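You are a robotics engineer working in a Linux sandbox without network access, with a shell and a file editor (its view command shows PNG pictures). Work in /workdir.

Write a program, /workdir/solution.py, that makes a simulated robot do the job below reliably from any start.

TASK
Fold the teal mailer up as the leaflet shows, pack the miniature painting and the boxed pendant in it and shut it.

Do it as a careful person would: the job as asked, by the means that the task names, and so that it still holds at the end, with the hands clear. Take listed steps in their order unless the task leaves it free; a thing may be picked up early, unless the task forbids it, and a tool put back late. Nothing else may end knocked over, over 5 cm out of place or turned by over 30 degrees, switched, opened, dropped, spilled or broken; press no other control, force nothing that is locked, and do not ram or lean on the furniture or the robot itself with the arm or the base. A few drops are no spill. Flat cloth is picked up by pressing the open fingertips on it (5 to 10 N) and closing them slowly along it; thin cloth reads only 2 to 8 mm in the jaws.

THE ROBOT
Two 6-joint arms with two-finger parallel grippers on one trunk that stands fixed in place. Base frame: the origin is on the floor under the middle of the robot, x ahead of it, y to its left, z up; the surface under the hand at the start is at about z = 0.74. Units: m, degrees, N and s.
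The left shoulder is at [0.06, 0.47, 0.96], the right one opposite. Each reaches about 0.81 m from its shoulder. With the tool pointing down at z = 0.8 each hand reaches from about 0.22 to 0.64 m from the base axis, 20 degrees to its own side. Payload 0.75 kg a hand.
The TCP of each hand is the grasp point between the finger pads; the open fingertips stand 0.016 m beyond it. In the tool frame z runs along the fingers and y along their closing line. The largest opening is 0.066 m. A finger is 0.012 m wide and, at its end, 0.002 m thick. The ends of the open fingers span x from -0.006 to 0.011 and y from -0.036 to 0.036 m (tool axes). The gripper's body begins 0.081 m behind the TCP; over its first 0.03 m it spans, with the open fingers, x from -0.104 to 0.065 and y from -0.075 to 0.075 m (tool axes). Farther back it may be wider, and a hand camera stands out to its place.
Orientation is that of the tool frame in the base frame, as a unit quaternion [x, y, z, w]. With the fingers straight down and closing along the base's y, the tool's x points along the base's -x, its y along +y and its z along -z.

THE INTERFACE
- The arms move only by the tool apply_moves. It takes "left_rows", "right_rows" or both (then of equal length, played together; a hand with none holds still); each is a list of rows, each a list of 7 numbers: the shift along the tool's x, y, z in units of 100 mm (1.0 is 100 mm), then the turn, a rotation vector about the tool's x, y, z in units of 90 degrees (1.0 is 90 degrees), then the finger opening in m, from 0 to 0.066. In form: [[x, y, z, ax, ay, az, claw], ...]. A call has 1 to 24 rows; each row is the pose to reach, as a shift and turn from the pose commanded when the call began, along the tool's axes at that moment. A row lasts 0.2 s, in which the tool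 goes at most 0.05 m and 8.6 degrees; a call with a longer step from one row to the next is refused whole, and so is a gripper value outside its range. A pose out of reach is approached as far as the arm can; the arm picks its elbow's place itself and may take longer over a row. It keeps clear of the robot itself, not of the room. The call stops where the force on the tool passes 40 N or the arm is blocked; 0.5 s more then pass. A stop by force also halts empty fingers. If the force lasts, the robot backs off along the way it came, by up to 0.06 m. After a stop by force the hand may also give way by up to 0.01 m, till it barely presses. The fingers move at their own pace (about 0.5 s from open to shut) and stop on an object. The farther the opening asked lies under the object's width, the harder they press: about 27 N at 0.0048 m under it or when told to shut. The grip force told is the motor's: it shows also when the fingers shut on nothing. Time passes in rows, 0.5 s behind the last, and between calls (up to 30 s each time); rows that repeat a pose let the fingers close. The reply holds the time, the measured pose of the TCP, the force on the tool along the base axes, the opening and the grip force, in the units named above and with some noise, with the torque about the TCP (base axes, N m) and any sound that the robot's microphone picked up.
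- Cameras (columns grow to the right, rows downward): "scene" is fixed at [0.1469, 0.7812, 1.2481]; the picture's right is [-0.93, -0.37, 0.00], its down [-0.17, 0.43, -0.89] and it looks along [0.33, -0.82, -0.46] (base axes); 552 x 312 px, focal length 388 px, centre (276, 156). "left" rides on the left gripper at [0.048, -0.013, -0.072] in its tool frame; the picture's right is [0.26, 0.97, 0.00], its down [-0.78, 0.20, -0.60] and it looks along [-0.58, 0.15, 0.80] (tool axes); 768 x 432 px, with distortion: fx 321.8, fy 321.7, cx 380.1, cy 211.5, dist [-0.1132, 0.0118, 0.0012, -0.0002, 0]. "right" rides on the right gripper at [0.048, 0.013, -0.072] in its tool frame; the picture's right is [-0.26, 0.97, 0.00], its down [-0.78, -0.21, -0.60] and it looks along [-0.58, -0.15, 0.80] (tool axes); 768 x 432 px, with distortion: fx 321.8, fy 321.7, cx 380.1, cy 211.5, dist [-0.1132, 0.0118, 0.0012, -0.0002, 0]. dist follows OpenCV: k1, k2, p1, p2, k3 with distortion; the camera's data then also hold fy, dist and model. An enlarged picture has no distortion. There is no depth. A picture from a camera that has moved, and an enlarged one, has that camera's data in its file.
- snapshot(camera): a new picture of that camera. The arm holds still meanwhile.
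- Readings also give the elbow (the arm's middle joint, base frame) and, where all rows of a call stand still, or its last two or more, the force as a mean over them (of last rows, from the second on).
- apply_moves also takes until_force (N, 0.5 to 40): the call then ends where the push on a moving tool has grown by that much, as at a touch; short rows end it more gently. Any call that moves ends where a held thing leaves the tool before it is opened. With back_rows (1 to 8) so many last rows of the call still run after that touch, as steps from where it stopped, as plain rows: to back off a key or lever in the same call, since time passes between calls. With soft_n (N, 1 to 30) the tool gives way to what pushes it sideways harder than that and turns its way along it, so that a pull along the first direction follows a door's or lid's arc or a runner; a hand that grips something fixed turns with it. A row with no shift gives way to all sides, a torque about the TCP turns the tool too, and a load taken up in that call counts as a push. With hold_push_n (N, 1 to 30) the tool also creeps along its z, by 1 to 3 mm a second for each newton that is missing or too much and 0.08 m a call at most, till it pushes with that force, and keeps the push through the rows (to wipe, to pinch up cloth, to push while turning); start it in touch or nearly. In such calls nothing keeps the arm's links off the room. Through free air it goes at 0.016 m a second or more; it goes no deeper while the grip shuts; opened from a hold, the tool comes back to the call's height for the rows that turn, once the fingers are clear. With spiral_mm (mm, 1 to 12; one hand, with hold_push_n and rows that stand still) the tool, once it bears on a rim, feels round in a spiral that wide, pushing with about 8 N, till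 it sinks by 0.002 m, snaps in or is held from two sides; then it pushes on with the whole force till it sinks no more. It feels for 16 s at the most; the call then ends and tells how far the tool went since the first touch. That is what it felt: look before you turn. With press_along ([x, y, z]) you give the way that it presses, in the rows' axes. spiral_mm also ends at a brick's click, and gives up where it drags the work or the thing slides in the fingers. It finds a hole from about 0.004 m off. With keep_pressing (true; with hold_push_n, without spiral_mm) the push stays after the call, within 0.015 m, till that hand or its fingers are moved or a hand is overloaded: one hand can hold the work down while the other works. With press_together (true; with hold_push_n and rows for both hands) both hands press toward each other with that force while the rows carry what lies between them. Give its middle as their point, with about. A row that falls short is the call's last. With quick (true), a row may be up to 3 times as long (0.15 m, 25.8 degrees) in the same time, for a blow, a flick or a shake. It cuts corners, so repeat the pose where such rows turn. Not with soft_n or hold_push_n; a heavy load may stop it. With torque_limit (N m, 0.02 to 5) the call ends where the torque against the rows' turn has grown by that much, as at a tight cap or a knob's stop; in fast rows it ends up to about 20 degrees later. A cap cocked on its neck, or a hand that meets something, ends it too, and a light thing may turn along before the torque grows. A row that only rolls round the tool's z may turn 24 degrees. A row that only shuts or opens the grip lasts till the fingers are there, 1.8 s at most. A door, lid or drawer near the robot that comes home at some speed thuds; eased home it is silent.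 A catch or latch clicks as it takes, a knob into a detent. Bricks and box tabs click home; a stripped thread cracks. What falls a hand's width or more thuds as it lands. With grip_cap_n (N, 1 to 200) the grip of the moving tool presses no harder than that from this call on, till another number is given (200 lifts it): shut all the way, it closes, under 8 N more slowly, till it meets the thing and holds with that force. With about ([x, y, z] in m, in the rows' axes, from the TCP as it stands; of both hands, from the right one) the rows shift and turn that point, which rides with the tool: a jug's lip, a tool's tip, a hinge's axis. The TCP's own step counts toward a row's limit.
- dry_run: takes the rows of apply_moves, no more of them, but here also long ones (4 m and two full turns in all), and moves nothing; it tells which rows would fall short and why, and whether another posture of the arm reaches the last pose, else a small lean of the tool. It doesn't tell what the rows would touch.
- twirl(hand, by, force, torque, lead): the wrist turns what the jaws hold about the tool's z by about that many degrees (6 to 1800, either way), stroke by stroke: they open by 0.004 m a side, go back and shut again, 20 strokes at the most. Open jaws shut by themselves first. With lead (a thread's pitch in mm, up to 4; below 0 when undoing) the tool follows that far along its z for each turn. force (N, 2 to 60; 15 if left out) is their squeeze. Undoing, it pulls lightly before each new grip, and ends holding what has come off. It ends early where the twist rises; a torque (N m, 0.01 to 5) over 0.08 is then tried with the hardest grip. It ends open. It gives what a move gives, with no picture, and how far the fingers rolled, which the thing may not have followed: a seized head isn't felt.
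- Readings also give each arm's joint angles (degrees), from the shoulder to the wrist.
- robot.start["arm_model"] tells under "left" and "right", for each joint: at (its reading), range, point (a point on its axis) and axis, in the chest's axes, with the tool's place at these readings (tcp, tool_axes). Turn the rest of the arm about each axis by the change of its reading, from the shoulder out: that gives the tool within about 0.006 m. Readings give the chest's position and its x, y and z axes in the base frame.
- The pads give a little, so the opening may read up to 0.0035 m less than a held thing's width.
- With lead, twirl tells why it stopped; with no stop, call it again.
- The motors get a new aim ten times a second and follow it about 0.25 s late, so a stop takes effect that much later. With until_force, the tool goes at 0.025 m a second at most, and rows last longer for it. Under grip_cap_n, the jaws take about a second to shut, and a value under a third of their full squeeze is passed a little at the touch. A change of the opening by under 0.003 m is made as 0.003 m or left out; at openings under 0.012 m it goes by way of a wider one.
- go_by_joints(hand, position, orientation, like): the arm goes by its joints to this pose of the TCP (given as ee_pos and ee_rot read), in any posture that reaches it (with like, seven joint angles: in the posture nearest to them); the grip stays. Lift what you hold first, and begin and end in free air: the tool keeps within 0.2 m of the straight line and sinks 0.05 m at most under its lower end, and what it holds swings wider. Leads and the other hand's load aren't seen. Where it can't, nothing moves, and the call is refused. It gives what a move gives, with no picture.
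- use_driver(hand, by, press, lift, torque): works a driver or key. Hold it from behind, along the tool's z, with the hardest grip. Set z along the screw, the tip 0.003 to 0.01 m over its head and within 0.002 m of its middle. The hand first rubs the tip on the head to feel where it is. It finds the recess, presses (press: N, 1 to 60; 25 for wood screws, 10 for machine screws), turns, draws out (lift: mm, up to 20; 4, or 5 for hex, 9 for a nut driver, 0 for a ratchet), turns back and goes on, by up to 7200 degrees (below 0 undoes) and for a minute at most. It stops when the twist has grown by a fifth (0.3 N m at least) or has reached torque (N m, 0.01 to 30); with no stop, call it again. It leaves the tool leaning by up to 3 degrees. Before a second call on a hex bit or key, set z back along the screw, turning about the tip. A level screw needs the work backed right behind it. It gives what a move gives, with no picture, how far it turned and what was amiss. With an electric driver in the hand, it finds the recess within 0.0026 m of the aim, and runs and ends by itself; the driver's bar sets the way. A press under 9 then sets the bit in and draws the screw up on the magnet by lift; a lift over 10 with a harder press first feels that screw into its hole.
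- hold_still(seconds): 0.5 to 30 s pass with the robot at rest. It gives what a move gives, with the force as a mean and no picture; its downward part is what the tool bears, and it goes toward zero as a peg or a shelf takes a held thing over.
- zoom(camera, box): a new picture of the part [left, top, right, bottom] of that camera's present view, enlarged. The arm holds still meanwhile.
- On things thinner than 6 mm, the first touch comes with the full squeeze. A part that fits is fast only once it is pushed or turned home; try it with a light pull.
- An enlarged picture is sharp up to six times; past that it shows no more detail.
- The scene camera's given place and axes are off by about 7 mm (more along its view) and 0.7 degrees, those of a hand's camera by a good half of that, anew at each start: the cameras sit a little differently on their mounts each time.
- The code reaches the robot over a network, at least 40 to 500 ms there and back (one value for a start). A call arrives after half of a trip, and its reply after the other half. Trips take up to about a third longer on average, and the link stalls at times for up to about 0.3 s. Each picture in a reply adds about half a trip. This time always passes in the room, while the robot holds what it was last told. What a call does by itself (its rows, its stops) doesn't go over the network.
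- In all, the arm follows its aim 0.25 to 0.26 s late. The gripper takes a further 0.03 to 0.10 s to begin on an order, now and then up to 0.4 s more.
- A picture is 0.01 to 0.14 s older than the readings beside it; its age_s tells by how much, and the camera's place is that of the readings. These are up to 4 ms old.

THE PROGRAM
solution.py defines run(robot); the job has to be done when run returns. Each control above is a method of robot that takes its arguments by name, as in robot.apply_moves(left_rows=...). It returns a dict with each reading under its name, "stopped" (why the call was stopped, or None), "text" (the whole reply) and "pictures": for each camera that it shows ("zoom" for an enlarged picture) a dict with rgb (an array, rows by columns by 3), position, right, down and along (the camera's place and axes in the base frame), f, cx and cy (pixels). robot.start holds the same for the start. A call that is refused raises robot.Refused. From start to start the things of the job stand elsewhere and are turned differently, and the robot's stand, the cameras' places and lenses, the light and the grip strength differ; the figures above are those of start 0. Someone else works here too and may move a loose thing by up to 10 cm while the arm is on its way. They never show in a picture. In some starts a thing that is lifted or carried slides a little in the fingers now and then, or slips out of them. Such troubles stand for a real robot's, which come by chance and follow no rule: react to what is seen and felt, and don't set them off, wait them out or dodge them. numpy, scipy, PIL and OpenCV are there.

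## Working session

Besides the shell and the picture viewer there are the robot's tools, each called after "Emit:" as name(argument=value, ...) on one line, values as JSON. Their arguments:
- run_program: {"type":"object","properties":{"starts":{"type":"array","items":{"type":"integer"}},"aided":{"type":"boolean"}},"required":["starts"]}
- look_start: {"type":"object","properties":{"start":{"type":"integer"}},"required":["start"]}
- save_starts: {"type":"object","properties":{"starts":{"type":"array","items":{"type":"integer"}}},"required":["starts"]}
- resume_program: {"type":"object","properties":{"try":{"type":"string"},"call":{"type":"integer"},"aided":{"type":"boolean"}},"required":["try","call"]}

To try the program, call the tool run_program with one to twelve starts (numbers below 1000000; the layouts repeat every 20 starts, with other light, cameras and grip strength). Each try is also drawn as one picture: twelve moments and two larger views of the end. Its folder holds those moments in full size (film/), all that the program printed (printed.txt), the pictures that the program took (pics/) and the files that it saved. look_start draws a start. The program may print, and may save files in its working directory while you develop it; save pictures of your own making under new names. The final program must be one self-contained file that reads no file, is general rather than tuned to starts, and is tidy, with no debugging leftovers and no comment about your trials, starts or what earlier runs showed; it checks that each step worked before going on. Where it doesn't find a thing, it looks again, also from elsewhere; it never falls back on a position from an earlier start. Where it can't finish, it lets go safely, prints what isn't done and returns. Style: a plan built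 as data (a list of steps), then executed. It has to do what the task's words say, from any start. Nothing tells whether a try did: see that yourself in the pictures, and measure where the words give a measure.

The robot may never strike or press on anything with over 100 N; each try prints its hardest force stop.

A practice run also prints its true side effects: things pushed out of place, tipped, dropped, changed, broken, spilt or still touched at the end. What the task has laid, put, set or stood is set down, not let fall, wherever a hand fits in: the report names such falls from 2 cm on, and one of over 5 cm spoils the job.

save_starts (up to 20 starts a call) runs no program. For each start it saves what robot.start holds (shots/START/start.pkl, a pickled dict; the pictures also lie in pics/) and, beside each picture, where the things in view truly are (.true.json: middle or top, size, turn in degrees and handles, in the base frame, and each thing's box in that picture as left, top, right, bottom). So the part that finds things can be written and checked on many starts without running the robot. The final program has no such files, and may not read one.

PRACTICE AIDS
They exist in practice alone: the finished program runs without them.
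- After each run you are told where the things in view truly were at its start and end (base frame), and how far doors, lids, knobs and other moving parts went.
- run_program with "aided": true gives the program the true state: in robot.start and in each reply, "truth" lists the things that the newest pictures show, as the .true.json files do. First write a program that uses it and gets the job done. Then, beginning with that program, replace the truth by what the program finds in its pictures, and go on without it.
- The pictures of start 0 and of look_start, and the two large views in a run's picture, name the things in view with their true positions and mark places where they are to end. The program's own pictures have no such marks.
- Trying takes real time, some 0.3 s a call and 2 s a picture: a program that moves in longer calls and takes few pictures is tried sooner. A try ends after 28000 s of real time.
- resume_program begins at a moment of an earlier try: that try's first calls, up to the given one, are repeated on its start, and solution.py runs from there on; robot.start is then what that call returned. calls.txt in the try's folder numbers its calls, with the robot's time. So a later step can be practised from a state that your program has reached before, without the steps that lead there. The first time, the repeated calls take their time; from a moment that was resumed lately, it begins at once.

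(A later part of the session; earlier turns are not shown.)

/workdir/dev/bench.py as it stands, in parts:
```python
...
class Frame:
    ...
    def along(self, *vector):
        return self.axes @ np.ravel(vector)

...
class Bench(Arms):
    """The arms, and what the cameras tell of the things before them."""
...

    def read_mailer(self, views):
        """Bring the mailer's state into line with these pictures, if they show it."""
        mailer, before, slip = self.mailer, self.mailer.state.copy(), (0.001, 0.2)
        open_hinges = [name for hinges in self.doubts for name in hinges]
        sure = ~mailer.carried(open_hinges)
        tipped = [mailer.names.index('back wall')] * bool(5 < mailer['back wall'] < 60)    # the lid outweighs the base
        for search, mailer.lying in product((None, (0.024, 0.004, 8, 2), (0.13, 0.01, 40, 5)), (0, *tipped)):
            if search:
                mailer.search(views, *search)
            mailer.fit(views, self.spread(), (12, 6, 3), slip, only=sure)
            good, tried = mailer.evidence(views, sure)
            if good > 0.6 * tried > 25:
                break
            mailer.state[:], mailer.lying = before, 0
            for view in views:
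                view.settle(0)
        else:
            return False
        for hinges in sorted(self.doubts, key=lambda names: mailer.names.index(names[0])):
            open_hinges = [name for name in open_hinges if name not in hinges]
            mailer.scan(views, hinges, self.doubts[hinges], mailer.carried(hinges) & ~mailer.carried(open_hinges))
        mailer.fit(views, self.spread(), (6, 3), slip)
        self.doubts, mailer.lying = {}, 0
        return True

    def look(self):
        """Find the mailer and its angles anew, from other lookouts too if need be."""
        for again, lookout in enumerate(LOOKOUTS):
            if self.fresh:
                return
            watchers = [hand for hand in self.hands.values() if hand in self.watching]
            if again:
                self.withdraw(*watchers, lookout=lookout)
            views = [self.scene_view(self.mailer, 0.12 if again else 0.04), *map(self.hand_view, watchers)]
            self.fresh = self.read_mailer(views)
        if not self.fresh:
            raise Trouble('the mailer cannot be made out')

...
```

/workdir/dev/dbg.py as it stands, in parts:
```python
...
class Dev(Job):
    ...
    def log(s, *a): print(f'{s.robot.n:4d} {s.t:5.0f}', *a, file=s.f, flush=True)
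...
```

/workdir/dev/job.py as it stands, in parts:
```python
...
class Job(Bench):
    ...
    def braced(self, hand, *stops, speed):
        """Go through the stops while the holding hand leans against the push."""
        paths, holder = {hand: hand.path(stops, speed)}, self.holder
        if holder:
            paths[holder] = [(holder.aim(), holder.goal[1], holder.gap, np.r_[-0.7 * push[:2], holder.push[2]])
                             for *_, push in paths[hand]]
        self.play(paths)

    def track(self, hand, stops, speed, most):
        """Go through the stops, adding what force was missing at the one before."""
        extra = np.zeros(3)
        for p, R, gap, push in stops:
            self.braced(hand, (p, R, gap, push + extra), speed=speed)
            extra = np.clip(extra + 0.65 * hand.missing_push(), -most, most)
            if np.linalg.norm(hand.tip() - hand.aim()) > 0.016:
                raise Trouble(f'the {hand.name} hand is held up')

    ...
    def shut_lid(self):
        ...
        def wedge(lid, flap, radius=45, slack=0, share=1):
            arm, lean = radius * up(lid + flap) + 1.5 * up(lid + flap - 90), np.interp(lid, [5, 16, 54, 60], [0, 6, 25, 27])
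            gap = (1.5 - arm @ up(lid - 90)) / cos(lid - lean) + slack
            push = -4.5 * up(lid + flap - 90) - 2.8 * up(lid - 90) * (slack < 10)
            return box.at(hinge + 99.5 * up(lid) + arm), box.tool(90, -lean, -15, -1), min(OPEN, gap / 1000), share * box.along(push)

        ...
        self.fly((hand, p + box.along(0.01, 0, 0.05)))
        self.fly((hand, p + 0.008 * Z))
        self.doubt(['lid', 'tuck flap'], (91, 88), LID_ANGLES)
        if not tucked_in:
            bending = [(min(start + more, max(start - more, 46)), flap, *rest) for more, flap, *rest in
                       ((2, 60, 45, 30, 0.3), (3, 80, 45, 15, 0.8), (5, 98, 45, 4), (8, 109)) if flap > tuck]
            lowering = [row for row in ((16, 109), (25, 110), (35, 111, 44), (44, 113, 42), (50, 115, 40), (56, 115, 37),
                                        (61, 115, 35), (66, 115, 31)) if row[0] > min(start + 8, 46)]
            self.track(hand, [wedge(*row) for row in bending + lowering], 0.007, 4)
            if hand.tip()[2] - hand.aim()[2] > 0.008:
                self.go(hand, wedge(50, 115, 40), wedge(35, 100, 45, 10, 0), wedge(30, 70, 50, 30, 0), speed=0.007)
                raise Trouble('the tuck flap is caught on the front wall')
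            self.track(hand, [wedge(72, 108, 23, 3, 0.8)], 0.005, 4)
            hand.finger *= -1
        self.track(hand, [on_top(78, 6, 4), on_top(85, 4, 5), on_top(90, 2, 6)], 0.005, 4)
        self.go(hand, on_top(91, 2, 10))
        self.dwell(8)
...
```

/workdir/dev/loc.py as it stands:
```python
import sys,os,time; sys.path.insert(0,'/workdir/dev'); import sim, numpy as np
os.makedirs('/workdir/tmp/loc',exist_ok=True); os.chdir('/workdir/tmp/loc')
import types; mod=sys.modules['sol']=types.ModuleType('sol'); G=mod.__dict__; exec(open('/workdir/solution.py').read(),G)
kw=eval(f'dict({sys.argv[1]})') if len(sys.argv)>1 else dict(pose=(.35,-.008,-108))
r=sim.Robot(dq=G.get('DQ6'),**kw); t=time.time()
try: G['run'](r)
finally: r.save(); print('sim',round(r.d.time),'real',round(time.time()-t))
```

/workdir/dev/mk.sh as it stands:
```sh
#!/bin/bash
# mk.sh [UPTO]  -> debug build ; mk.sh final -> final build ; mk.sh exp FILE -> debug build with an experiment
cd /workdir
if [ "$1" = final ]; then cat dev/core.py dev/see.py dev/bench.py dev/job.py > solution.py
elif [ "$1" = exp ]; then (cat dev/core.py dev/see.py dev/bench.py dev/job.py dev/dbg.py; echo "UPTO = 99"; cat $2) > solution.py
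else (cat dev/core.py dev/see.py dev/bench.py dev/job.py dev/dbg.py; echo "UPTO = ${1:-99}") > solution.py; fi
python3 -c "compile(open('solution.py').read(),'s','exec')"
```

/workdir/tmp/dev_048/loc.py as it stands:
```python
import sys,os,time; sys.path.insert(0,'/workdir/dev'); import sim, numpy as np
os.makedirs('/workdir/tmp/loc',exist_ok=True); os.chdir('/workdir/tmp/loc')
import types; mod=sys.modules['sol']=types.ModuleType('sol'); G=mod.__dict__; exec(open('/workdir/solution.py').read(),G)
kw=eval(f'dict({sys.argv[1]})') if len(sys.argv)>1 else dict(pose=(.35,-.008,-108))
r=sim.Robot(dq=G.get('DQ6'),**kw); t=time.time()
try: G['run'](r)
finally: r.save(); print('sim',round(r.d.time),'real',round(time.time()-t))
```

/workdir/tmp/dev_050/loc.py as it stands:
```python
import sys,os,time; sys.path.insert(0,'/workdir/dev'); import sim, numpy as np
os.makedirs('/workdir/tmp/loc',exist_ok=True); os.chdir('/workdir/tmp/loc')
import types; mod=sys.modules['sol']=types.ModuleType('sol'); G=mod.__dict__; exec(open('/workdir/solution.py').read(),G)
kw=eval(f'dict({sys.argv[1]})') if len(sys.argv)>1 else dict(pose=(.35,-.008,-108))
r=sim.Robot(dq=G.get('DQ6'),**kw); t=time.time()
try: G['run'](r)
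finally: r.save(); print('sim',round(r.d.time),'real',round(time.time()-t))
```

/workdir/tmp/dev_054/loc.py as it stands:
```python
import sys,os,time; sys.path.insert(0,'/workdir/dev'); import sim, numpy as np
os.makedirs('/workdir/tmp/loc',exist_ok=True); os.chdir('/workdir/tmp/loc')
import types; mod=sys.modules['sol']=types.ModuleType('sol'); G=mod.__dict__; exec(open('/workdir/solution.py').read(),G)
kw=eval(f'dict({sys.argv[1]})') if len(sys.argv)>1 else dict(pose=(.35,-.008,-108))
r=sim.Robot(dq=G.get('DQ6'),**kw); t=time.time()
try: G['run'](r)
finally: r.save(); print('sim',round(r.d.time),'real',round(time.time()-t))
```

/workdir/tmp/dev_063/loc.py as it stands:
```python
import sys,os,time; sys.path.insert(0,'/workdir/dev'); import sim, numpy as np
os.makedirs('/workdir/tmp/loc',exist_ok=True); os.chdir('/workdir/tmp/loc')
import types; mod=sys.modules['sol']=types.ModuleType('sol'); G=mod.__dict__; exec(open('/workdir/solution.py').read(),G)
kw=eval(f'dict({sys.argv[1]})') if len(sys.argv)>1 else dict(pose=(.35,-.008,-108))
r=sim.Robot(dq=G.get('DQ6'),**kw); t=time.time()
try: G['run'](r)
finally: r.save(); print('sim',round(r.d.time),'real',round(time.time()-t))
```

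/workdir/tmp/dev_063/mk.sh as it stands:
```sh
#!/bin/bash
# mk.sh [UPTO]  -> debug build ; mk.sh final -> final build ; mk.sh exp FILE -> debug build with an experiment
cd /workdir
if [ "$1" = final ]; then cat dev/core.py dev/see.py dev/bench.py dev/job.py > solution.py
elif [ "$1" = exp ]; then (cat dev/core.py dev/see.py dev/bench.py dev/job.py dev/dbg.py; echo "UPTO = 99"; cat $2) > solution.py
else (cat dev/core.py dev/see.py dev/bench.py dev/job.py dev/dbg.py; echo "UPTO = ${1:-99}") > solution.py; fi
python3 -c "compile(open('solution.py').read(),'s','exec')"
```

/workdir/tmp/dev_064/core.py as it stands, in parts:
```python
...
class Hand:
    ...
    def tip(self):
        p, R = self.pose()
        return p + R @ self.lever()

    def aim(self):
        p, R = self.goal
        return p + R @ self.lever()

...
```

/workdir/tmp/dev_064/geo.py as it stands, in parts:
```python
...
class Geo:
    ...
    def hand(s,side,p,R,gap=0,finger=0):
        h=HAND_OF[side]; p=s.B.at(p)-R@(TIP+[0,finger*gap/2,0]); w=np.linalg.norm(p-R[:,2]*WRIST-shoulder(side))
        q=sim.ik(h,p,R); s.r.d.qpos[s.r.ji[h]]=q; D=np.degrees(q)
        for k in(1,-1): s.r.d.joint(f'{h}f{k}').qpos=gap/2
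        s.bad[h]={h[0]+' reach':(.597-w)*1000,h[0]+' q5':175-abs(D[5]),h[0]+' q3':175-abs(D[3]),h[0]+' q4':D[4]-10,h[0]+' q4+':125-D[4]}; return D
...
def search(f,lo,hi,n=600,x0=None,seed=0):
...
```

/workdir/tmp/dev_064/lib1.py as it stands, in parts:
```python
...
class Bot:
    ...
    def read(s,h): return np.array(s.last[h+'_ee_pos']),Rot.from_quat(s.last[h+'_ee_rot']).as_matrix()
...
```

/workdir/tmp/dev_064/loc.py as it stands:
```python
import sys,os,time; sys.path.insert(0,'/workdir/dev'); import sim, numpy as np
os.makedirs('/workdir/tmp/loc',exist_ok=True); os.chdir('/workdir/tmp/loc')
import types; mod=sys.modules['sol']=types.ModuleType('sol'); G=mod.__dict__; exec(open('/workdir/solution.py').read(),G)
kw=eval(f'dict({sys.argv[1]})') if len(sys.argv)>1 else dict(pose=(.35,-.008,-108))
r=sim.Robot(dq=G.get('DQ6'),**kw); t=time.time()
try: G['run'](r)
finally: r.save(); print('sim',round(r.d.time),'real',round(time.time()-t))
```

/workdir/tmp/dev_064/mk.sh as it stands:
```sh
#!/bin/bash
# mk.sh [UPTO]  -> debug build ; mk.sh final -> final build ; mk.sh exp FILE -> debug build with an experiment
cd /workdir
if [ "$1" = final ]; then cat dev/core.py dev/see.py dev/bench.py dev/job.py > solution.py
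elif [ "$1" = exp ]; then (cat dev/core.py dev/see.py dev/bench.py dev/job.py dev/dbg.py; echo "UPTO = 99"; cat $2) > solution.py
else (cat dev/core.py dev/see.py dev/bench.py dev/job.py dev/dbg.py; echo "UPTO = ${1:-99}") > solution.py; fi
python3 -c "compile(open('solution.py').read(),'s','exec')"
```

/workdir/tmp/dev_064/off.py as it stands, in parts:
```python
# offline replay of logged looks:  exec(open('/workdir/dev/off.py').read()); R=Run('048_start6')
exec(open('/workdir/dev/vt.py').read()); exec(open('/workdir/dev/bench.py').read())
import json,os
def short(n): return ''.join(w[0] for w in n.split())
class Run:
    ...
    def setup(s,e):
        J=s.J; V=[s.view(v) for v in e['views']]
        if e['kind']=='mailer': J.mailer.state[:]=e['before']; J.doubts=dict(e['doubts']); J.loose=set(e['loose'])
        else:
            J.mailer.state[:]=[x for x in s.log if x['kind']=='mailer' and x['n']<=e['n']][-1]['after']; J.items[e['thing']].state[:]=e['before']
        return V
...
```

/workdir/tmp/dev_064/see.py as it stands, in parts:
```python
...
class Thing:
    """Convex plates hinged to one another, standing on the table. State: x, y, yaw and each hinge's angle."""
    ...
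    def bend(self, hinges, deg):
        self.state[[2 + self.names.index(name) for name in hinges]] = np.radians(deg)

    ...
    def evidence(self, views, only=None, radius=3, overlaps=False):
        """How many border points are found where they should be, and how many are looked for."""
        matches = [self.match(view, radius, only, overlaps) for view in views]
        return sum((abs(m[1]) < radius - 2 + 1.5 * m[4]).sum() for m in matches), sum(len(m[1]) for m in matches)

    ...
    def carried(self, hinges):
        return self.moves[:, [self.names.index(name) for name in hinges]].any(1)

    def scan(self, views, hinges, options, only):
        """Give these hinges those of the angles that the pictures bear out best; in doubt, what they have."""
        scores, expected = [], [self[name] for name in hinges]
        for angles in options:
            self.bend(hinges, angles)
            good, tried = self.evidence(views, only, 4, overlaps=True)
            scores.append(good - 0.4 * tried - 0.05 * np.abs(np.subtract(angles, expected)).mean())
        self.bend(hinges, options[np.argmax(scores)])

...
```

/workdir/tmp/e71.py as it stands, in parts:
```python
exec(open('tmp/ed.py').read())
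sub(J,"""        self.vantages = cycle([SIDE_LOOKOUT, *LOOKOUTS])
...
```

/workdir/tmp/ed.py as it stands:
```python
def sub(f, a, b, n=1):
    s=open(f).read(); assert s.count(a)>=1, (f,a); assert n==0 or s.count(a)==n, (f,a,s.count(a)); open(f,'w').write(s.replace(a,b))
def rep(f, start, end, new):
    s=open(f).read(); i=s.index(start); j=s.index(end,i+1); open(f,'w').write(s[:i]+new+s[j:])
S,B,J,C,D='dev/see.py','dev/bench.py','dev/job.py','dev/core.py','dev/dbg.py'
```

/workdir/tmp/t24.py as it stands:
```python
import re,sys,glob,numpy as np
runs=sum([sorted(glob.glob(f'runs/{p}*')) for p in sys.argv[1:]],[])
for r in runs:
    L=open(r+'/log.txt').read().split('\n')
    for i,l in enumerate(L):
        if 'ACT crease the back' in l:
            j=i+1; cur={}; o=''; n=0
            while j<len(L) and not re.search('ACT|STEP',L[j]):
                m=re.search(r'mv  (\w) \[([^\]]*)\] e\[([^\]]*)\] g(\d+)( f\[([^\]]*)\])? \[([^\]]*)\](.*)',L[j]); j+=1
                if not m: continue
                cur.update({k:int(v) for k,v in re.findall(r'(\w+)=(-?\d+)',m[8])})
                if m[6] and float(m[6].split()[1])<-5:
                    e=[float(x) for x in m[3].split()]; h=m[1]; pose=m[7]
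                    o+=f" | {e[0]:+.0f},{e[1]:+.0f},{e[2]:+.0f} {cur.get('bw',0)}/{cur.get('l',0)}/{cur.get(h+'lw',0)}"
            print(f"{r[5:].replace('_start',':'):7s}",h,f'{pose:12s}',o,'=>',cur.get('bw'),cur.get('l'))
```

View /workdir/tmp/m.png

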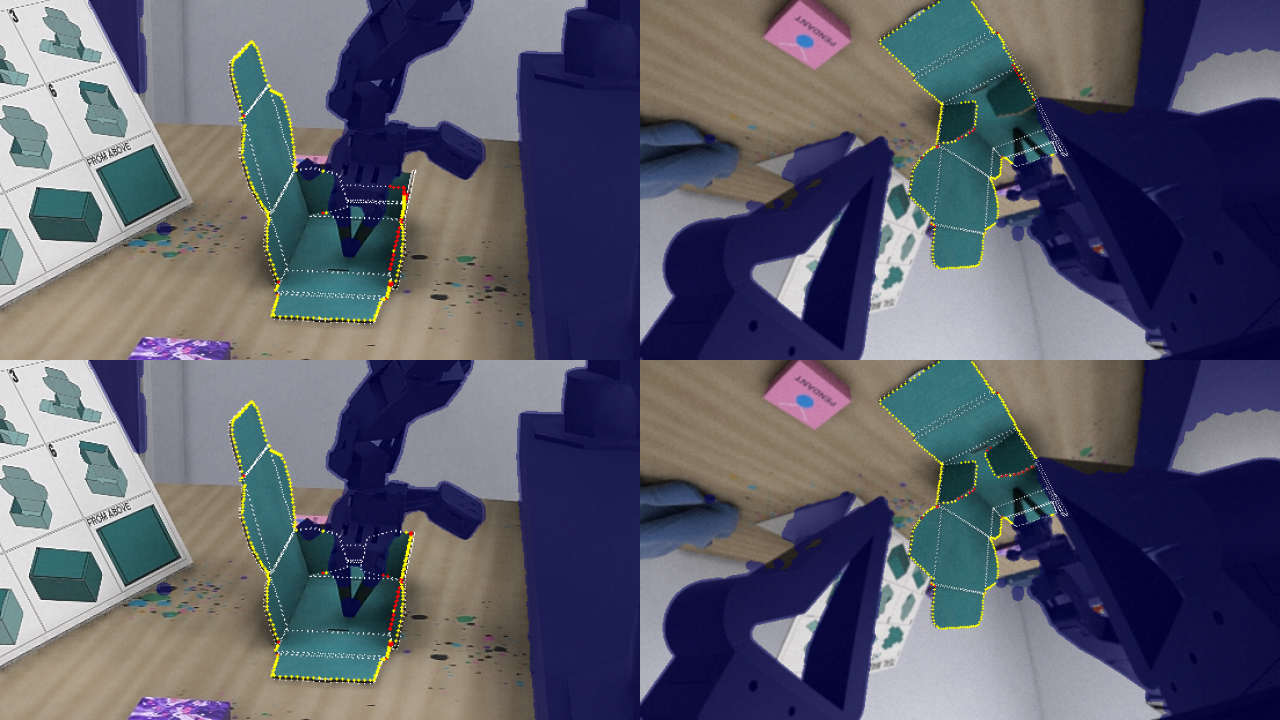

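```bash
cd /workdir && cat > tmp/t51.py <<'E'
exec(open('/workdir/dev/off.py').read())
import time
def scan2(mode,prior):
    def scan(self, views, hinges, options, only):
        scores, expected = [], [self[name] for name in hinges]
        if mode: only = ~self.carried(OPEN_[0])
        for angles in options:
            self.bend(hinges, angles)
            good, tried = self.evidence(views, only, 4, overlaps=True)
            scores.append(good - 0.4 * tried - prior * np.abs(np.subtract(angles, expected)).mean())
        self.bend(hinges, options[np.argmax(scores)])
    return scan
src=open('/workdir/dev/bench.py').read()
import re,textwrap
body=textwrap.dedent(src[src.index('    def read_mailer'):src.index('    def look')])
body=body.replace("        mailer.scan(","        OPEN_[0]=open_hinges; mailer.scan(")
OPEN_=[None]; exec(body); Bench.read_mailer=read_mailer
res=[]
for name in sys.argv[2:]:
    R=Run(name); M=R.J.mailer
    for e in R.log:
        if e['kind']!='mailer' or not e['doubts'] or not e['ok']: continue
        hs=[n for h in e['doubts'] for n in h]
        if not any(re.search(sys.argv[1],n) for n in hs): continue
        row=[]
        for mode,prior in((0,.05),(1,.05),(0,.12)):
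            Thing.scan=scan2(mode,prior); V=R.setup(e); t=time.process_time(); R.J.read_mailer(V); t=time.process_time()-t
            row.append(([round(M[n]-e['truth'][n]['now']) for n in hs if n in e['truth']],round(t,1)))
        res.append(row)
        if any(abs(x)>7 for r in row for x in r[0]): print(name,e['n'],[short(n) for n in hs],row,flush=True)
print(len(res),[ (np.mean([abs(x) for r in res for x in r[k][0]]).round(2),np.mean([r[k][1] for r in res]).round(2)) for k in range(3)])
E
ls -d runs/064* | xargs -n1 basename | tr '\n' ' '
(python3 tmp/t51.py 'ear' $(ls -d runs/064* | xargs -n1 basename | head -6) > tmp/a.txt &  python3 tmp/t51.py 'ear' $(ls -d runs/064* | xargs -n1 basename | tail -6) > tmp/b.txt; wait); cat tmp/a.txt tmp/b.txt
```

```text
064_start107 064_start116 064_start145 064_start22 064_start24 064_start30 064_start33 064_start37 064_start40 064_start41 064_start46 064_start49 064_start116 285 ['fw', 'rfe'] [([0, -1], 0.2), ([0, -9], 0.6), ([0, -1], 0.2)]
064_start145 285 ['fw', 'rfe'] [([0, -1], 0.2), ([0, -13], 0.6), ([0, -1], 0.2)]
064_start22 370 ['bw', 'rbe'] [([0, 9], 0.2), ([0, 9], 0.7), ([0, 9], 0.2)]
064_start22 380 ['fw', 'rfe'] [([0, -94], 0.2), ([0, -2], 0.7), ([0, -94], 0.2)]
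064_start22 390 ['fw', 'rfe'] [([0, -96], 0.2), ([0, 2], 0.7), ([0, 2], 0.2)]
064_start22 400 ['fw', 'rfe'] [([0, -97], 0.2), ([0, -15], 0.7), ([0, -15], 0.2)]
064_start24 295 ['fw', 'rfe'] [([0, -11], 0.2), ([0, -11], 0.7), ([0, -11], 0.2)]
064_start24 320 ['bw', 'lbe'] [([1, 14], 0.2), ([1, 14], 0.6), ([1, 14], 0.2)]
064_start24 330 ['fw', 'lfe'] [([6, 12], 0.2), ([-1, -1], 0.7), ([-1, -1], 0.2)]
064_start30 328 ['fw', 'rfe'] [([0, -96], 0.2), ([0, -6], 0.6), ([0, -6], 0.2)]
064_start30 338 ['fw', 'rfe'] [([0, -6], 0.2), ([0, -9], 0.6), ([0, -6], 0.2)]
064_start30 373 ['fw', 'lfe'] [([0, -9], 0.2), ([0, -9], 0.6), ([0, -9], 0.2)]
28 [(np.float64(8.93), np.float64(0.2)), (np.float64(2.68), np.float64(0.65)), (np.float64(3.86), np.float64(0.2))]
064_start33 323 ['bw', 'lbe'] [([0, 10], 0.2), ([0, 10], 0.7), ([0, 2], 0.2)]
064_start33 333 ['fw', 'lfe'] [([0, -10], 0.2), ([0, -10], 0.7), ([0, -10], 0.2)]
064_start37 321 ['fw', 'lfe'] [([0, -9], 0.2), ([-1, -1], 0.6), ([0, -9], 0.2)]
064_start40 305 ['bw', 'lbe'] [([1, 8], 0.2), ([1, 8], 0.7), ([1, 8], 0.2)]
064_start41 255 ['bw', 'rbe'] [([1, 10], 0.2), ([1, 10], 0.7), ([1, 10], 0.2)]
064_start41 265 ['fw', 'rfe'] [([1, -8], 0.2), ([1, -8], 0.7), ([1, -8], 0.2)]
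064_start46 277 ['fw', 'rfe'] [([1, -10], 0.2), ([1, -10], 0.7), ([1, -10], 0.2)]
064_start49 292 ['fw', 'rfe'] [([-1, -9], 0.2), ([-1, -9], 0.6), ([-1, -9], 0.2)]
064_start49 317 ['bw', 'lbe'] [([1, 8], 0.2), ([1, 8], 0.6), ([1, 8], 0.2)]
064_start49 327 ['fw', 'lfe'] [([-11, -93], 0.2), ([0, 2], 0.6), ([-11, -5], 0.2)]
064_start49 337 ['fw', 'lfe'] [([-10, -11], 0.2), ([-10, -11], 0.5), ([-10, -11], 0.2)]
25 [(np.float64(4.96), np.float64(0.2)), (np.float64(2.8), np.float64(0.65)), (np.float64(3.04), np.float64(0.2))]xargs: basename: terminated by signal 13
```

```bash
cd /workdir && sed -i 's/for mode,prior in((0,.05),(1,.05),(0,.12)):/for mode,prior in((0,.05),(1,.05),(1,.12)):/' tmp/t51.py && L=($(cd runs; ls -d 064*)) && (timeout 560 python3 tmp/t51.py 'lid|tuck|wall top|^back wall|ear' ${L[@]:0:6} > tmp/a.txt &  timeout 560 python3 tmp/t51.py 'lid|tuck|wall top|^back wall|ear' ${L[@]:6:6} > tmp/b.txt; wait); cat tmp/a.txt tmp/b.txt | sed 's/, [0-9]*\.[0-9])/)/g' | cut -c1-170 | awk '{k=$0; print}' | python3 -c "
import sys,re
for l in sys.stdin:
    m=re.findall(r'\(\[([^\]]*)\]\)',l)
    if len(m)!=3 or len(set(m))>1: print(l.rstrip())"
```

```text
064_start116 285 ['fw', 'rfe'] [([0, -1]), ([0, -9]), ([0, -9])]
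064_start116 621 ['row', 'rwt', 'riw'] [([-3, 58, 13]), ([1, -3, 3]), ([1, -3, 3])]
064_start116 717 ['row', 'rwt', 'riw'] [([-3, 58, 13]), ([1, -3, 3]), ([1, -3, 3])]
064_start145 285 ['fw', 'rfe'] [([0, -1]), ([0, -13]), ([0, -1])]
064_start22 380 ['fw', 'rfe'] [([0, -94]), ([0, -2]), ([0, -2])]
064_start22 390 ['fw', 'rfe'] [([0, -96]), ([0, 2]), ([0, 2])]
064_start22 400 ['fw', 'rfe'] [([0, -97]), ([0, -15]), ([0, -15])]
064_start24 330 ['fw', 'lfe'] [([6, 12]), ([-1, -1]), ([-1, -1])]
064_start24 390 ['low', 'lwt', 'liw'] [([-10, 51, 20]), ([0, -9, 9]), ([0, -9, 9])]
064_start30 328 ['fw', 'rfe'] [([0, -96]), ([0, -6]), ([0, -6])]
064_start30 338 ['fw', 'rfe'] [([0, -6]), ([0, -9]), ([0, -9])]
103 [(np.float64(7.17), np.float64(0.37)), (np.float64(4.31), np.float64(0.85)), (np.float64(4.23), np.float64(0.84))]
064_start33 323 ['bw', 'lbe'] [([0, 10]), ([0, 10]), ([0, 2])]
064_start37 321 ['fw', 'lfe'] [([0, -9]), ([-1, -1]), ([-1, -1])]
064_start37 526 ['llw'] [([10]), ([10]), ([-5])]
064_start40 558 ['llw'] [([12]), ([-1]), ([-1])]
064_start46 446 ['row', 'rwt', 'riw'] [([-3, 58, 9]), ([1, -1, 1]), ([1, -1, 1])]
064_start46 565 ['row', 'rwt', 'riw'] [([-4, 56, 8]), ([1, 24, -21]), ([1, 24, -21])]
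064_start49 327 ['fw', 'lfe'] [([-11, -93]), ([0, 2]), ([0, 2])]
98 [(np.float64(5.99), np.float64(0.33)), (np.float64(4.82), np.float64(0.79)), (np.float64(4.75), np.float64(0.79))]
```

```bash
cd /workdir && python3 - <<'E'
exec(open('tmp/ed.py').read())
sub(B,"mailer.scan(views, hinges, self.doubts[hinges], mailer.carried(hinges) & ~mailer.carried(open_hinges))","mailer.scan(views, hinges, self.doubts[hinges], ~mailer.carried(open_hinges))")
sub(S,"good - 0.4 * tried - 0.05 * np.abs","good - 0.4 * tried - 0.12 * np.abs")
E
for s in 145 22; do sed -n '/ACT shut the lid/,$p' runs/064_start$s/log.txt | cut -c1-150 | sed 's/^ *//' | head -48; echo; done; for d in runs/06[34]_*; do echo $d $(grep -c 'ACT shut the lid' $d/log.txt) $(grep 'STEP 3[23]' $d/log.txt | grep -o '\[[^]]*\]' | tr '\n' ' '); done
```

```text
614  1326 ACT shut the lid
615  1332   mv  r [132.  16. 240.] e[-1.8  1.2  0.9] g66 [367 0 -93] 
616  1333   mv  r [ 12.  16. 240.] e[ 1.2 -2.4 -2.7] g66 [367 0 -93] 
617  1335   mv  r [  2.  16. 198.] e[ 1.9  4.9 -0.1] g66 [367 0 -93] 
618  1336   mv  r [  2.   7. 182.] e[0.7 0.8 2.1] g66 f[ 0. -1. -1.] [367 0 -93] l=4 tf=57
619  1338   mv  r [  2.   0. 166.] e[ 0.4 -1.1  0.4] g62 f[-1. -0. -5.] [367 0 -93] l=7 tf=78
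620  1339   mv  r [  2.  -3. 151.] e[-3.2 -5.3  1.1] g50 f[-2. -1. -6.] [367 2 -93] l=10 tf=94
621  1341   mv  r [  2.  -5. 139.] e[-3.1 -2.8  1.1] g45 f[-2.  1. -7.] [367 2 -93] tf=108
622  1342   mv  r [  2. -15. 131.] e[-0.7  2.3  0.2] g45 f[-0.  2. -7.] [367 2 -93] tf=114
623  1344   mv  r [  2. -24. 120.] e[2.1 5.  2.3] g46 f[ 1.  1. -6.] [367 1 -92] l=18 tf=117
624  1345   mv  r [  2. -32. 106.] e[2.6 5.1 2.2] g46 f[ 1.  1. -7.] [367 1 -92] l=28 tf=119
625  1347 NOTE ['stopped in row 2 (right hand): the held thing left the tool; the commanded pose is now the measured one']
626  1348   mv  r [  2. -36.  94.] e[4.4 2.9 0.3] g44 f[-1.  2. -8.] [364 0 -92] l=38 tf=123
627  1350 NOTE ['stopped in row 3 (right hand): the held thing left the tool; the commanded pose is now the measured one']
628  1352   mv  r [  2. -38.  86.] e[ 4.2 10.6  5.2] g44 f[-4.  4. -7.] [353 1 -93] l=24 tf=126
629  1355 NOTE ['stopped in row 1 (right hand): the held thing left the tool; the commanded pose is now the measured one']
630  1356   mv  r [  2. -39.  80.] e[ 4.7  4.7 -4.4] g42 f[-4.  3. -7.] m[-35.   9.  10.] b[38. 10. 11.] [330 2 -93] l=19 tf=111
631  1358   mv  r [  2. -41.  74.] e[2.4 4.4 0.3] g41 f[-4.  2. -4.] [329 4 -93] 
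632  1359   mv  r [  2. -41.  70.] e[1.4 6.3 4.1] g41 f[-4.  2. -4.] [329 5 -94] 
633  1361   mv  r [  2. -46.  68.] e[ 1.4 11.5  5.9] g41 f[ 0.  3. -2.] [329 5 -94] 
634  1362   mv  r [ 2. -9. 74.] e[2.2 2.4 2. ] g66 f[-0. -1. -4.] [316 8 -94] l=17 tf=81
635  1364   mv  r [  2. -10.  67.] e[0.6 5.2 8.8] g66 f[-2.  0. -7.] [316 9 -94 TILT 1] 
636  1366   mv  r [  2. -11.  62.] e[-0.4 14.  13.9] g66 f[ -4.   2. -10.] m[-35.  11.   8.] b[38. 11.  9.] [317 10 -94 TILT 8] l=24
636  1366 TROUBLE shut the lid: the right hand is held up
637  1367   mv  r [  1. -30.  74.] e[ 0.  -0.1  8.4] g66 m[-35.   9.  10.] [318 10 -94] l=13 tf=78
638  1368   mv  r [  1. -30.  74.] e[ 0.1 -0.1  8.7] g66 [318 10 -94] 
639  1371   mv  r [ 21. -33. 141.] e[ 4.6 -3.2 -2.8] g66 b[39. 10. 11.] [317 10 -93] tf=61
640  1375   mv  r [203. -43. 170.] e[ 0.5 -1.4 -0.3] g66 [316 8 -92] 
641  1376   mv  [316 8 -92] 
642  1378   mv  [316 8 -92] 
644  1390   mv  [316 8 -92] 
647  1390 LOOK True ['376/411', '124/126', '143/160'] [319.8   6.2 -91.9] l=11 tf=61 off [ 3.8 -1.8  0.1]
647  1390 ACT shut the lid
649  1406   mv  l [170.  70. 100.] e[ 0.9 -0.6  2.6] g0 [316 8 -92] 
650  1408   mv  l [100.  85.  55.] e[-0.4  0.7  2.7] g0 [316 8 -92] 
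652  1408 LOOK True ['320/332', '94/108'] [320.3   6.4 -92.2]  off [ 4.3 -1.6 -0.2]
653  1411   mv  l [ 8. 70. 45.] e[-1.9 -3.2  1.4] g0 [316 8 -92] 
654  1412   mv  l [ 8. 56. 45.] e[ 3.   2.4 -0.3] g0 [316 8 -92] 
655  1414   mv  l [ 8. 56. 45.] e[2.9 2.2 0. ] g0 [316 8 -92] 
657  1414 LOOK True ['293/303', '137/148'] [320.5   6.7 -92.2]  off [ 4.5 -1.3 -0.2]
658  1419   mv  r [132. -14. 222.] e[-1.  -1.1  0.5] g66 [316 8 -92] 
659  1421   mv  r [ 12. -14. 222.] e[ 2.9 -1.6 -4. ] g66 [316 8 -92] 
660  1422   mv  r [  2. -14. 180.] e[-0.   2.2  1.2] g66 [316 8 -92] 
661  1424   mv  r [  2. -21. 153.] e[ 0.7 -0.9 -3.6] g63 f[ 0.  0. -4.] [316 8 -92] l=18 tf=84
662  1426   mv  r [  2. -21. 137.] e[ 0.3 -3.6 -2.7] g52 f[ 0. -1. -3.] [316 8 -92] l=22 tf=98
663  1427   mv  r [  2. -20. 126.] e[-0.5  0.9 -1.1] g46 f[-0.  1. -1.] [318 8 -93] tf=112
664  1428   mv  r [  2. -25. 120.] e[0.3 2.  1.6] g46 f[ 1.  0. -0.] [318 8 -93] 
665  1430   mv  r [  2. -33. 106.] e[0.3 5.  4.2] g46 f[ 1.  1. -1.] [318 8 -93] l=30 tf=115

785  1725 ACT shut the lid
786  1730   mv  r [132.  15. 241.] e[ 0.  -0.3  0.5] g64 [366 5 -90] 
787  1732   mv  r [ 12.  15. 241.] e[ 0.1 -0.1 -0.5] g64 [366 5 -90] 
788  1733   mv  r [  2.  15. 199.] e[1.1 1.6 0.8] g64 [366 5 -90] 
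789  1735   mv  r [  2.   4. 181.] e[-0.1  0.3  0.1] g64 f[-0. -1. -1.] [366 5 -90] l=4 tf=62
790  1737   mv  r [  2.  -3. 165.] e[-0.1 -0.6  0.3] g61 f[ 0. -0. -4.] [366 5 -90] l=7 tf=80
791  1738   mv  r [  2.  -5. 149.] e[-0.2 -4.2 -1.1] g50 f[-0. -2. -5.] [366 5 -90] l=11 tf=98
792  1740   mv  r [  2.  -7. 138.] e[-0.4  1.3  1.6] g45 f[-2.  1. -5.] [366 5 -90] tf=111
793  1741   mv  r [  2. -15. 131.] e[-0.3  2.3  0.3] g45 f[-1.  1. -5.] [366 5 -90] l=13 tf=114
794  1743   mv  r [  2. -25. 120.] e[0.2 3.3 2.2] g45 f[ 0.  1. -5.] [366 5 -90] l=20
795  1744   mv  r [  2. -33. 106.] e[0.7 2.4 2.6] g46 f[ 1.  1. -5.] [366 5 -90] l=31
796  1746 NOTE ['stopped in row 2 (right hand): the held thing left the tool; the commanded pose is now the measured one']
797  1747   mv  r [  2. -37.  94.] e[1.5 1.4 0.9] g44 f[-0.  2. -6.] [366 5 -90] l=42 tf=118
798  1749   mv  r [  2. -38.  86.] e[1.7 2.2 2.9] g42 f[-2.  3. -7.] [365 5 -90] l=46 tf=120
799  1750   mv  r [  2. -40.  80.] e[0.4 2.5 0.4] g40 f[-4.  4. -7.] [362 6 -89] l=52 tf=127
800  1751   mv  r [  2. -41.  74.] e[0.3 1.8 0.7] g40 f[-3.  3. -6.] [361 6 -89] l=57
801  1753 NOTE ['stopped in row 1 (right hand): the held thing left the tool; the commanded pose is now the measured one']
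802  1754   mv  r [  2. -42.  70.] e[ 0.5  1.  -0.3] g39 f[-3.  3. -6.] m[-35.   5.  10.] [360 6 -89] l=63
803  1756   mv  r [  2. -46.  68.] e[1.9 5.3 0.5] g37 f[-0.  3. -2.] b[35.  7. 11.] [360 5 -89] l=65
804  1758   mv  r [ 2. -9. 74.] e[2.8 2.  0.7] g66 f[ 0. -1. -4.] [355 4 -89] l=76 tf=101
805  1759   mv  r [  2. -11.  67.] e[ 2.5  1.1 -0.1] g66 f[-2.  0. -7.] b[35.  9. 11.] [354 5 -89] l=85 tf=94
806  1760   mv  r [  2. -11.  62.] e[2.2 1.5 0.2] g66 f[-4.  2. -9.] [354 5 -89] l=91 tf=88
807  1762   mv  r [  2. -11.  61.] e[2.1 2.1 1.1] g66 f[ -0.   0. -10.] [354 5 -89] 
809  1774   mv  r [  2. -11. 141.] e[3.2 2.7 2.2] g66 m[-37.   5.  10.] [355 5 -89] 
810  1778   mv  r [205. -46. 170.] e[-0.6 -2.4  0.3] g66 [355 5 -89] 
811  1781   mv  l [170.  70. 100.] e[ 1.5 -0.5  3.1] g1 [355 5 -89] 
813  1792   mv  l [195. -46. 170.] e[ 0.1 -0.   1.6] g65 [355 5 -89] 
816  1792 LOOK True ['223/242', '147/159', '180/189'] [354.4   4.7 -88.8] l=85 tf=90 off [-0.6 -0.3  0.2] llw 105/96!! rlw 101/96
816  1792 STEP 33 shut the lid True x1 [355 5 -89] bw=91 fw=89 lbe=90 lfe=89 liw=89 llw=96 low=90 lwt=90 l=92 rbe=90 rfe=89 riw=88 rlw=96 row=90 rwt=

runs/063_start22 0
runs/064_start107 1 [380 -2 -92] [368 -2 -92]
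runs/064_start116 0
runs/064_start145 2 [367 0 -93] [306 7 -93]
runs/064_start22 1 [366 5 -90] [355 5 -89]
runs/064_start24 0
runs/064_start30 1 [359 -3 -91] [354 -1 -91]
runs/064_start33 1 [362 1 -91] [353 0 -91]
runs/064_start37 1 [362 -5 -89] [353 -4 -88]
runs/064_start40 1 [364 -1 -92] [355 1 -92]
runs/064_start41 1 [374 -6 -91] [362 -5 -89]
runs/064_start46 0
runs/064_start49 0
```

```bash
cd /workdir && cat > tmp/t52.py <<'E'
import sys,glob,re,numpy as np
for d in sorted(glob.glob(f'/workdir/runs/{sys.argv[1]}*')):
    t=open(d+'/log.txt').read()
    for part in t.split('ACT shut the lid')[1:]:
        o=[]; lid=tf=0
        for l in part.split('\n'):
            m=re.search(r'e\[([^\]]*)\] g\d+ f\[',l)
            a=re.search(r' l=(-?\d+)',l); b=re.search(r' tf=(-?\d+)',l); lid=int(a[1]) if a else lid; tf=int(b[1]) if b else tf
            x=re.search(r' \[(\d\d\d) ',l)
            if m and x: o.append(f"{np.linalg.norm([float(v) for v in m[1].split()]):.0f}:{lid}/{tf}@{int(x[1])%100}")
        print(d[-8:],' '.join(o[3:]))
E
python3 tmp/t52.py 064; python3 tmp/t52.py 06[0-2]
```

```text
start107 3:10/109@80 0:13/112@80 7:17/119@80 7:27/119@80 4:38/119@79 7:41/119@79 5:47/128@76 7:51/128@76 5:58/132@75 9:61/136@72 3:74/102@67 3:85/95@67 3:91/88@67 3:91/88@67
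start145 4:10/108@67 2:10/114@67 6:18/117@67 6:28/119@67 5:38/123@64 13:24/126@53 8:19/111@30 5:19/111@29 8:19/111@29 13:19/111@29 4:17/81@16 10:17/81@16 20:24/81@17
start145 3:22/112@18 7:30/115@18 6:37/120@18 5:46/126@17 6:50/126@17 5:62/122@15 3:62/125@14 7:62/128@14 3:76/101@8 2:84/95@6 2:91/88@6 1:91/88@6
_start22 2:11/111@66 2:13/114@66 4:20/114@66 4:31/114@66 2:42/118@66 4:46/120@65 3:52/127@62 2:57/127@61 1:63/127@60 6:65/127@60 4:76/101@55 3:85/94@54 3:91/88@54 3:91/88@54
_start30 1:15/111@60 1:18/111@60 4:21/115@60 6:30/117@60 2:42/117@60 5:46/119@59 5:60/117@59 3:63/117@60 3:65/118@60 7:67/120@60 6:81/98@55 3:87/92@53 2:91/88@52 4:91/88@53
_start33 2:13/107@62 2:16/112@62 5:19/116@60 7:26/119@60 7:36/122@60 4:44/125@59 5:57/122@58 2:57/122@58 2:62/122@58 6:64/126@57 4:75/101@55 3:85/94@53 2:91/88@52 2:91/88@52
_start37 1:10/109@62 2:17/112@62 4:21/114@62 5:30/116@62 4:39/116@62 4:45/116@62 5:59/117@62 2:62/117@63 5:69/117@63 7:69/118@63 3:77/100@55 2:85/94@53 1:91/88@53 1:91/88@53
_start40 2:13/108@66 2:16/112@66 6:19/117@66 6:28/117@66 7:37/119@66 3:47/118@65 3:56/118@65 2:60/118@65 1:65/118@64 5:65/127@60 3:74/102@56 2:84/95@55 2:91/88@55 2:91/88@55
_start41 2:23/109@75 2:23/115@75 6:30/117@75 7:37/120@75 6:44/122@75 4:52/125@72 0:58/125@69 2:61/129@69 6:63/129@68 3:73/102@63 2:85/95@62 2:91/88@62 2:91/88@62
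```

```bash
cd /workdir && python3 - <<'E'
exec(open('tmp/ed.py').read())
sub(J,"""            paths[holder] = [(holder.aim(), holder.goal[1], holder.gap, np.r_[-0.7 * push[:2], holder.push[2]])
                             for *_, push in paths[hand]]
""","""            back = holder.box.along(Y)
            share = 0.5 * np.outer(back, back) if self.holding == 'behind' else np.diag([0.7, 0.7, 0])
            paths[holder] = [(holder.aim(), holder.goal[1], holder.gap, holder.push * Z - share @ push) for *_, push in paths[hand]]
""")
sub(J,"def track(self, hand, stops, speed, most):","def track(self, hand, stops, speed, most, leeway=0.016):")
sub(J,"if np.linalg.norm(hand.tip() - hand.aim()) > 0.016:","if np.linalg.norm(hand.tip() - hand.aim()) > leeway:")
sub(J,"self.track(hand, [wedge(*row) for row in bending + lowering], 0.007, 4)","self.track(hand, [wedge(*row) for row in bending + lowering], 0.007, 4, 0.012)")
E
dev/mk.sh && timeout 500 python3 dev/loc.py "pose=(.36,0,-90),items=((.44,.26,-90),(.44,-.26,-90))" 2>&1 | cut -c1-170 | grep -v '^ *$' | tail -50
```

```text
1 {'flat': array([355.,   0., -90.]), 'home': array([360.,   0., -90.])}
1 find the things True x1 [360 -0 -90] 
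     touch [] near [] 
2 move the miniature painting out of the way True x0 [360 -0 -90] 
     touch [] near [] 
3 move the boxed pendant out of the way True x0 [360 -0 -90] 
     touch [] near [] 
4 lay the mailer straight True x0 [360 -0 -90] 
     touch [] near [] 
5 crease the front wall True x1 [360 0 -90] fw=11
     touch ['r:base', 'l:table', 'l:front wall'] near [] 
6 fold the front wall up True x1 [360 0 -90] fw=76
     touch ['r:base', 'l:front wall'] near ['left cam|right rail 18'] 
7 firm up the front wall False x2 [361 1 -90] fw=76
     touch ['r:base', 'l:front wall'] near ['left cam|right rail 17'] 
8 crease the back wall False x5 [361 0 -90] fw=76
     touch ['l:base', 'r:table', 'r:right lid wing'] near [] 
9 lift the back wall False x5 [361 -0 -91] fw=76
     touch ['l:base', 'r:table', 'r:right lid wing'] near [] 
step 9, 559 s, real 54 s; firm up the front wall: the left hand is held up | firm up the front wall: the left hand is held up | firm up the front wall x2 False | crease t
sim 559 real 55
```

```bash
cd /workdir && sed -n '/ACT crease the back/,$p' tmp/loc/log.txt | head -22 | cut -c1-150; diff <(sed -n '/def crease_back_wall/,/def lift_back/p' tmp/dev_064/job.py) <(sed -n '/def crease_back_wall/,/def lift_back/p' dev/job.py); python3 tmp/t24.py 064 | cut -c1-200 | head -16
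```

```text
  85   194 ACT crease the back wall
  86   197   mv  l [120. -10. 120.] e[-0.7 -0.3  1.1] g-1 [361 1 -90] 
  87   198   mv  l [ 2. -4. 80.] e[-0.  -0.2 -1.2] g-1 [361 1 -90] 
  88   199   mv  l [ 2. -4. 12.] e[ 0.3 -0.5 -0.8] g-1 [361 1 -90] 
  89   200   mv  l [ 2. -4.  3.] e[ 0.  -0.4  0.2] g-1 [361 1 -90] 
  90   202   mv  l [ 2. -4.  3.] e[-0.2 -0.2  0.1] g-1 f[  0.   0. -22.] [361 0 -90] 
  92   211   mv  r [170. 120. 110.] e[0.1 0.6 0.2] g66 [361 0 -90] 
  93   212   mv  r [ 97. 204.  40.] e[-0.7 -0.9 -0.3] g66 [361 0 -90] 
  94   213   mv  r [ 97. 204.   6.] e[-0.8 -0.8 -0.4] g66 [361 0 -90] 
  95   214   mv  r [ 97. 204.  -1.] e[-0.4 -1.1  2.4] g66 f[ 0.  0. -3.] [361 0 -90] 
  96   216   mv  r [ 95. 197.   1.] e[-1.5 -0.   0.9] g67 f[-3. -7. -4.] [361 0 -90] 
  97   217   mv  r [ 95. 196.  19.] e[-1.5 -0.1  4.3] g67 f[-3. -7.  0.] [361 0 -90] bw=6 l=5 rlw=2
  98   218   mv  r [ 95. 191.  39.] e[-1.6 -0.1  4.4] g67 f[-3. -6.  0.] [361 0 -90] bw=11 l=9 rlw=4
  99   219   mv  r [ 95. 186.  54.] e[-23.8 -20.7   2.9] g66 f[-2. -5.  0.] [361 0 -90] 
 100   220   mv  r [ 95. 179.  68.] e[-20.1 -17.3   3.1] g66 f[-2. -4.  0.] [361 0 -90] 
 102   223   mv  r [ 95. 174.  77.] e[-17.7 -15.2   3.4] g66 f[-2. -4.  0.] [361 0 -90] 
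 104   227   mv  r [ 95. 191.  39.] e[-10.   -9.3  -0.8] g66 f[-1. -3.  0.] [361 0 -90] 
 105   228   mv  r [100. 208.  28.] e[2.2 1.8 0.5] g66 [361 0 -90] 
 106   228   mv  r [130. 205.  70.] e[2.7 3.6 5.1] g66 [361 0 -90] 
 108   238   mv  r [200. -42. 170.] e[0.8 0.8 0.2] g66 [361 0 -90] 
 108   238 ACT crease the back wall
 110   247   mv  r [170. 120. 110.] e[0.  0.5 0.2] g66 [361 0 -90] 
13,15c13,15
<         for angle in (8, 16, 22, 28):
<             self.braced(hand, stop(angle, 8), speed=0.006)
<         for angle, force in ((32, 7), (16, 4)):
---
>         for angle, force in ((8, 8), (16, 7), (22, 5.7), (28, 4.8)):
>             self.braced(hand, stop(angle, force), speed=0.006)
>         for angle, force in ((32, 4.3), (16, 3)):
064:107 r 365 -3 -92    | -2,-0,+1 0/0/0 | -2,-1,+1 4/5/3 | -1,-0,+1 9/9/6 | -1,-1,+3 14/13/9 | -1,-1,+2 19/14/9 | -1,-1,+3 23/14/9 => 7 4
064:116 l 363 2 -92     | -2,-1,+2 0/0/0 | +1,-2,+1 5/4/3 | +1,-1,+1 10/8/6 | +0,-1,+1 14/12/8 | +0,-3,+3 17/19/10 | +0,-4,+3 17/23/10 => 3 6
064:145 r 350 1 -107    | -1,-2,+1 0/0/0 | -1,-1,-2 4/3/3 | -1,-1,-2 9/8/6 | -1,+1,-2 13/11/8 | -1,-0,+0 18/14/10 | -1,-0,+0 22/14/10 => 6 -2
064:22  l 343 42 -66    | +0,-1,+1 0/0/0 | +0,-0,-0 5/4/3 | +0,+0,+0 10/9/6 | +0,-0,+2 14/13/9 | -0,+0,+2 19/15/11 | +0,+0,+1 22/15/11 => 6 -2
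064:24  l 360 11 -90    | -3,-0,+1 0/0/0 | -3,-1,+3 5/4/3 | -3,-0,+2 10/9/5 | -3,-0,+3 14/13/7 | -3,-0,+4 20/13/7 | -3,-1,+4 24/13/7 => 6 -2
064:30  l 336 31 -67    | +0,-0,+1 0/0/0 | +1,-0,+2 5/4/4 | +1,+0,-0 9/8/6 | +0,+0,+0 13/12/9 | +0,+1,+1 18/14/11 | +0,+1,+1 22/14/11 => 5 -2
064:33  l 355 -2 -88    | -0,-0,+1 0/0/0 => None None
064:33  l 353 -5 -87    | -1,+0,+1 0/0/0 | -2,+0,+1 4/4/3 | -2,+1,+2 10/8/6 | -1,+0,+3 14/13/8 | -1,-0,+4 20/14/8 | -2,+0,+4 23/14/8 => 7 4
064:37  l 361 16 -89    | -0,-1,+1 0/0/0 | +0,-1,+1 4/4/3 | +0,+0,+0 9/9/6 | +0,+0,+1 13/12/8 | +0,+0,+1 18/14/8 | +0,+0,+1 22/14/8 => 7 4
064:40  l 357 1 -89     | -3,+0,+1 0/0/0 | -2,-0,+2 5/4/3 | -3,+0,+2 10/9/6 | -2,-0,+4 14/13/8 | -2,-0,+4 20/13/8 | -2,-1,+4 24/13/8 => 6 -2
064:41  r 357 1 -90     | +0,-1,+1 0/0/0 | +1,-1,+2 5/5/4 | +1,-1,+1 9/9/6 | +1,-1,+2 13/13/9 | +1,-2,+1 15/20/11 | -26,-28,-1 15/4/11 => 15 4
064:46  l 361 1 -91     | -2,-0,+1 0/0/0 | -1,-1,-1 4/4/3 | -1,-1,+2 10/10/6 | -1,+0,+1 13/13/8 | -1,-0,+2 18/15/8 | -1,-1,+2 22/15/8 => 7 4
064:49  r 354 5 -89     | -1,-2,+2 0/0/0 | +0,-2,+0 4/4/3 | +0,-2,+1 9/9/6 | +0,-1,+1 13/12/9 | +0,-3,+2 15/21/11 | +0,-4,-0 15/27/11 => 15 8
```

```bash
cd /workdir && cp solution.py tmp/sol_new.py && sed -i 's/((8, 8), (16, 7), (22, 5.7), (28, 4.8))/((8, 8), (16, 8), (22, 8), (28, 8))/; s/((32, 4.3), (16, 3))/((32, 7), (16, 4))/' solution.py && FROM=7 TO=8 timeout 500 python3 dev/loc.py "pose=(.36,0,-90),items=((.44,.26,-90),(.44,-.26,-90)),angles={'front wall':85}" 2>&1 | cut -c1-170 | tail -4;  sed -n '/ACT crease the back/,$p' tmp/loc/log.txt | sed -n 10,17p | cut -c1-150; cp tmp/sol_new.py solution.py; grep 'STEP [78] ' runs/064_start{49,116,41}/log.txt | cut -c1-100
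```

```text
8 crease the back wall True x1 [360 -0 -90] bw=6 fw=85
     touch ['l:base', 'r:table', 'r:right lid wing'] near [] 
step 8, 51 s, real 5 s; 
sim 51 real 5
  12    26   mv  r [ 97. 204.  -1.] e[-0.5 -1.2  2.4] g66 f[ 0.  0. -3.] [360 -0 -90] 
  13    28   mv  r [ 95. 198.   1.] e[-1.4 -0.   0.9] g67 f[-3. -7. -4.] [360 -0 -90] 
  14    29   mv  r [ 95. 196.  19.] e[-1.5 -0.1  4.2] g67 f[-3. -7.  0.] [360 -0 -90] bw=6 l=5 rlw=2
  15    30   mv  r [ 95. 191.  39.] e[-1.6 -0.2  4.5] g67 f[-3. -7.  0.] [360 -0 -90] bw=11 l=10 rlw=4
  16    31   mv  r [ 95. 186.  54.] e[-1.7 -0.3  4.8] g67 f[-3. -7.  0.] [360 -0 -90] bw=15 l=13
  17    32   mv  r [ 95. 179.  68.] e[-1.7 -0.4  5.4] g67 f[-3. -7.  0.] [360 -0 -90] bw=21
  19    35   mv  r [ 95. 174.  77.] e[-2.1 -0.7  5.5] g67 f[-3. -6.  0.] [360 -0 -90] bw=26
  21    39   mv  r [ 95. 191.  39.] e[-1.7  1.1  2.2] g66 f[-1. -4.  0.] [360 -0 -90] bw=13 l=4 rlw=2
runs/064_start49/log.txt: 165   304 STEP 7 firm up the front wall True x0 [355 6 -89] fw=85 lfe=-8 r
runs/064_start49/log.txt: 200   370 STEP 8 crease the back wall True x1 [354 5 -89] fw=85 lfe=-8 l=8
runs/064_start116/log.txt: 149   260 STEP 7 firm up the front wall True x0 [364 0 -93] fw=84
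runs/064_start116/log.txt: 184   323 STEP 8 crease the back wall True x1 [363 2 -92] bw=3 fw=84 l=6
runs/064_start41/log.txt: 139   259 STEP 7 firm up the front wall True x0 [357 1 -90] fw=85 lfe=-5 r
runs/064_start41/log.txt: 174   324 STEP 8 crease the back wall True x1 [357 0 -90] fw=84 lfe=-5 l=4
```

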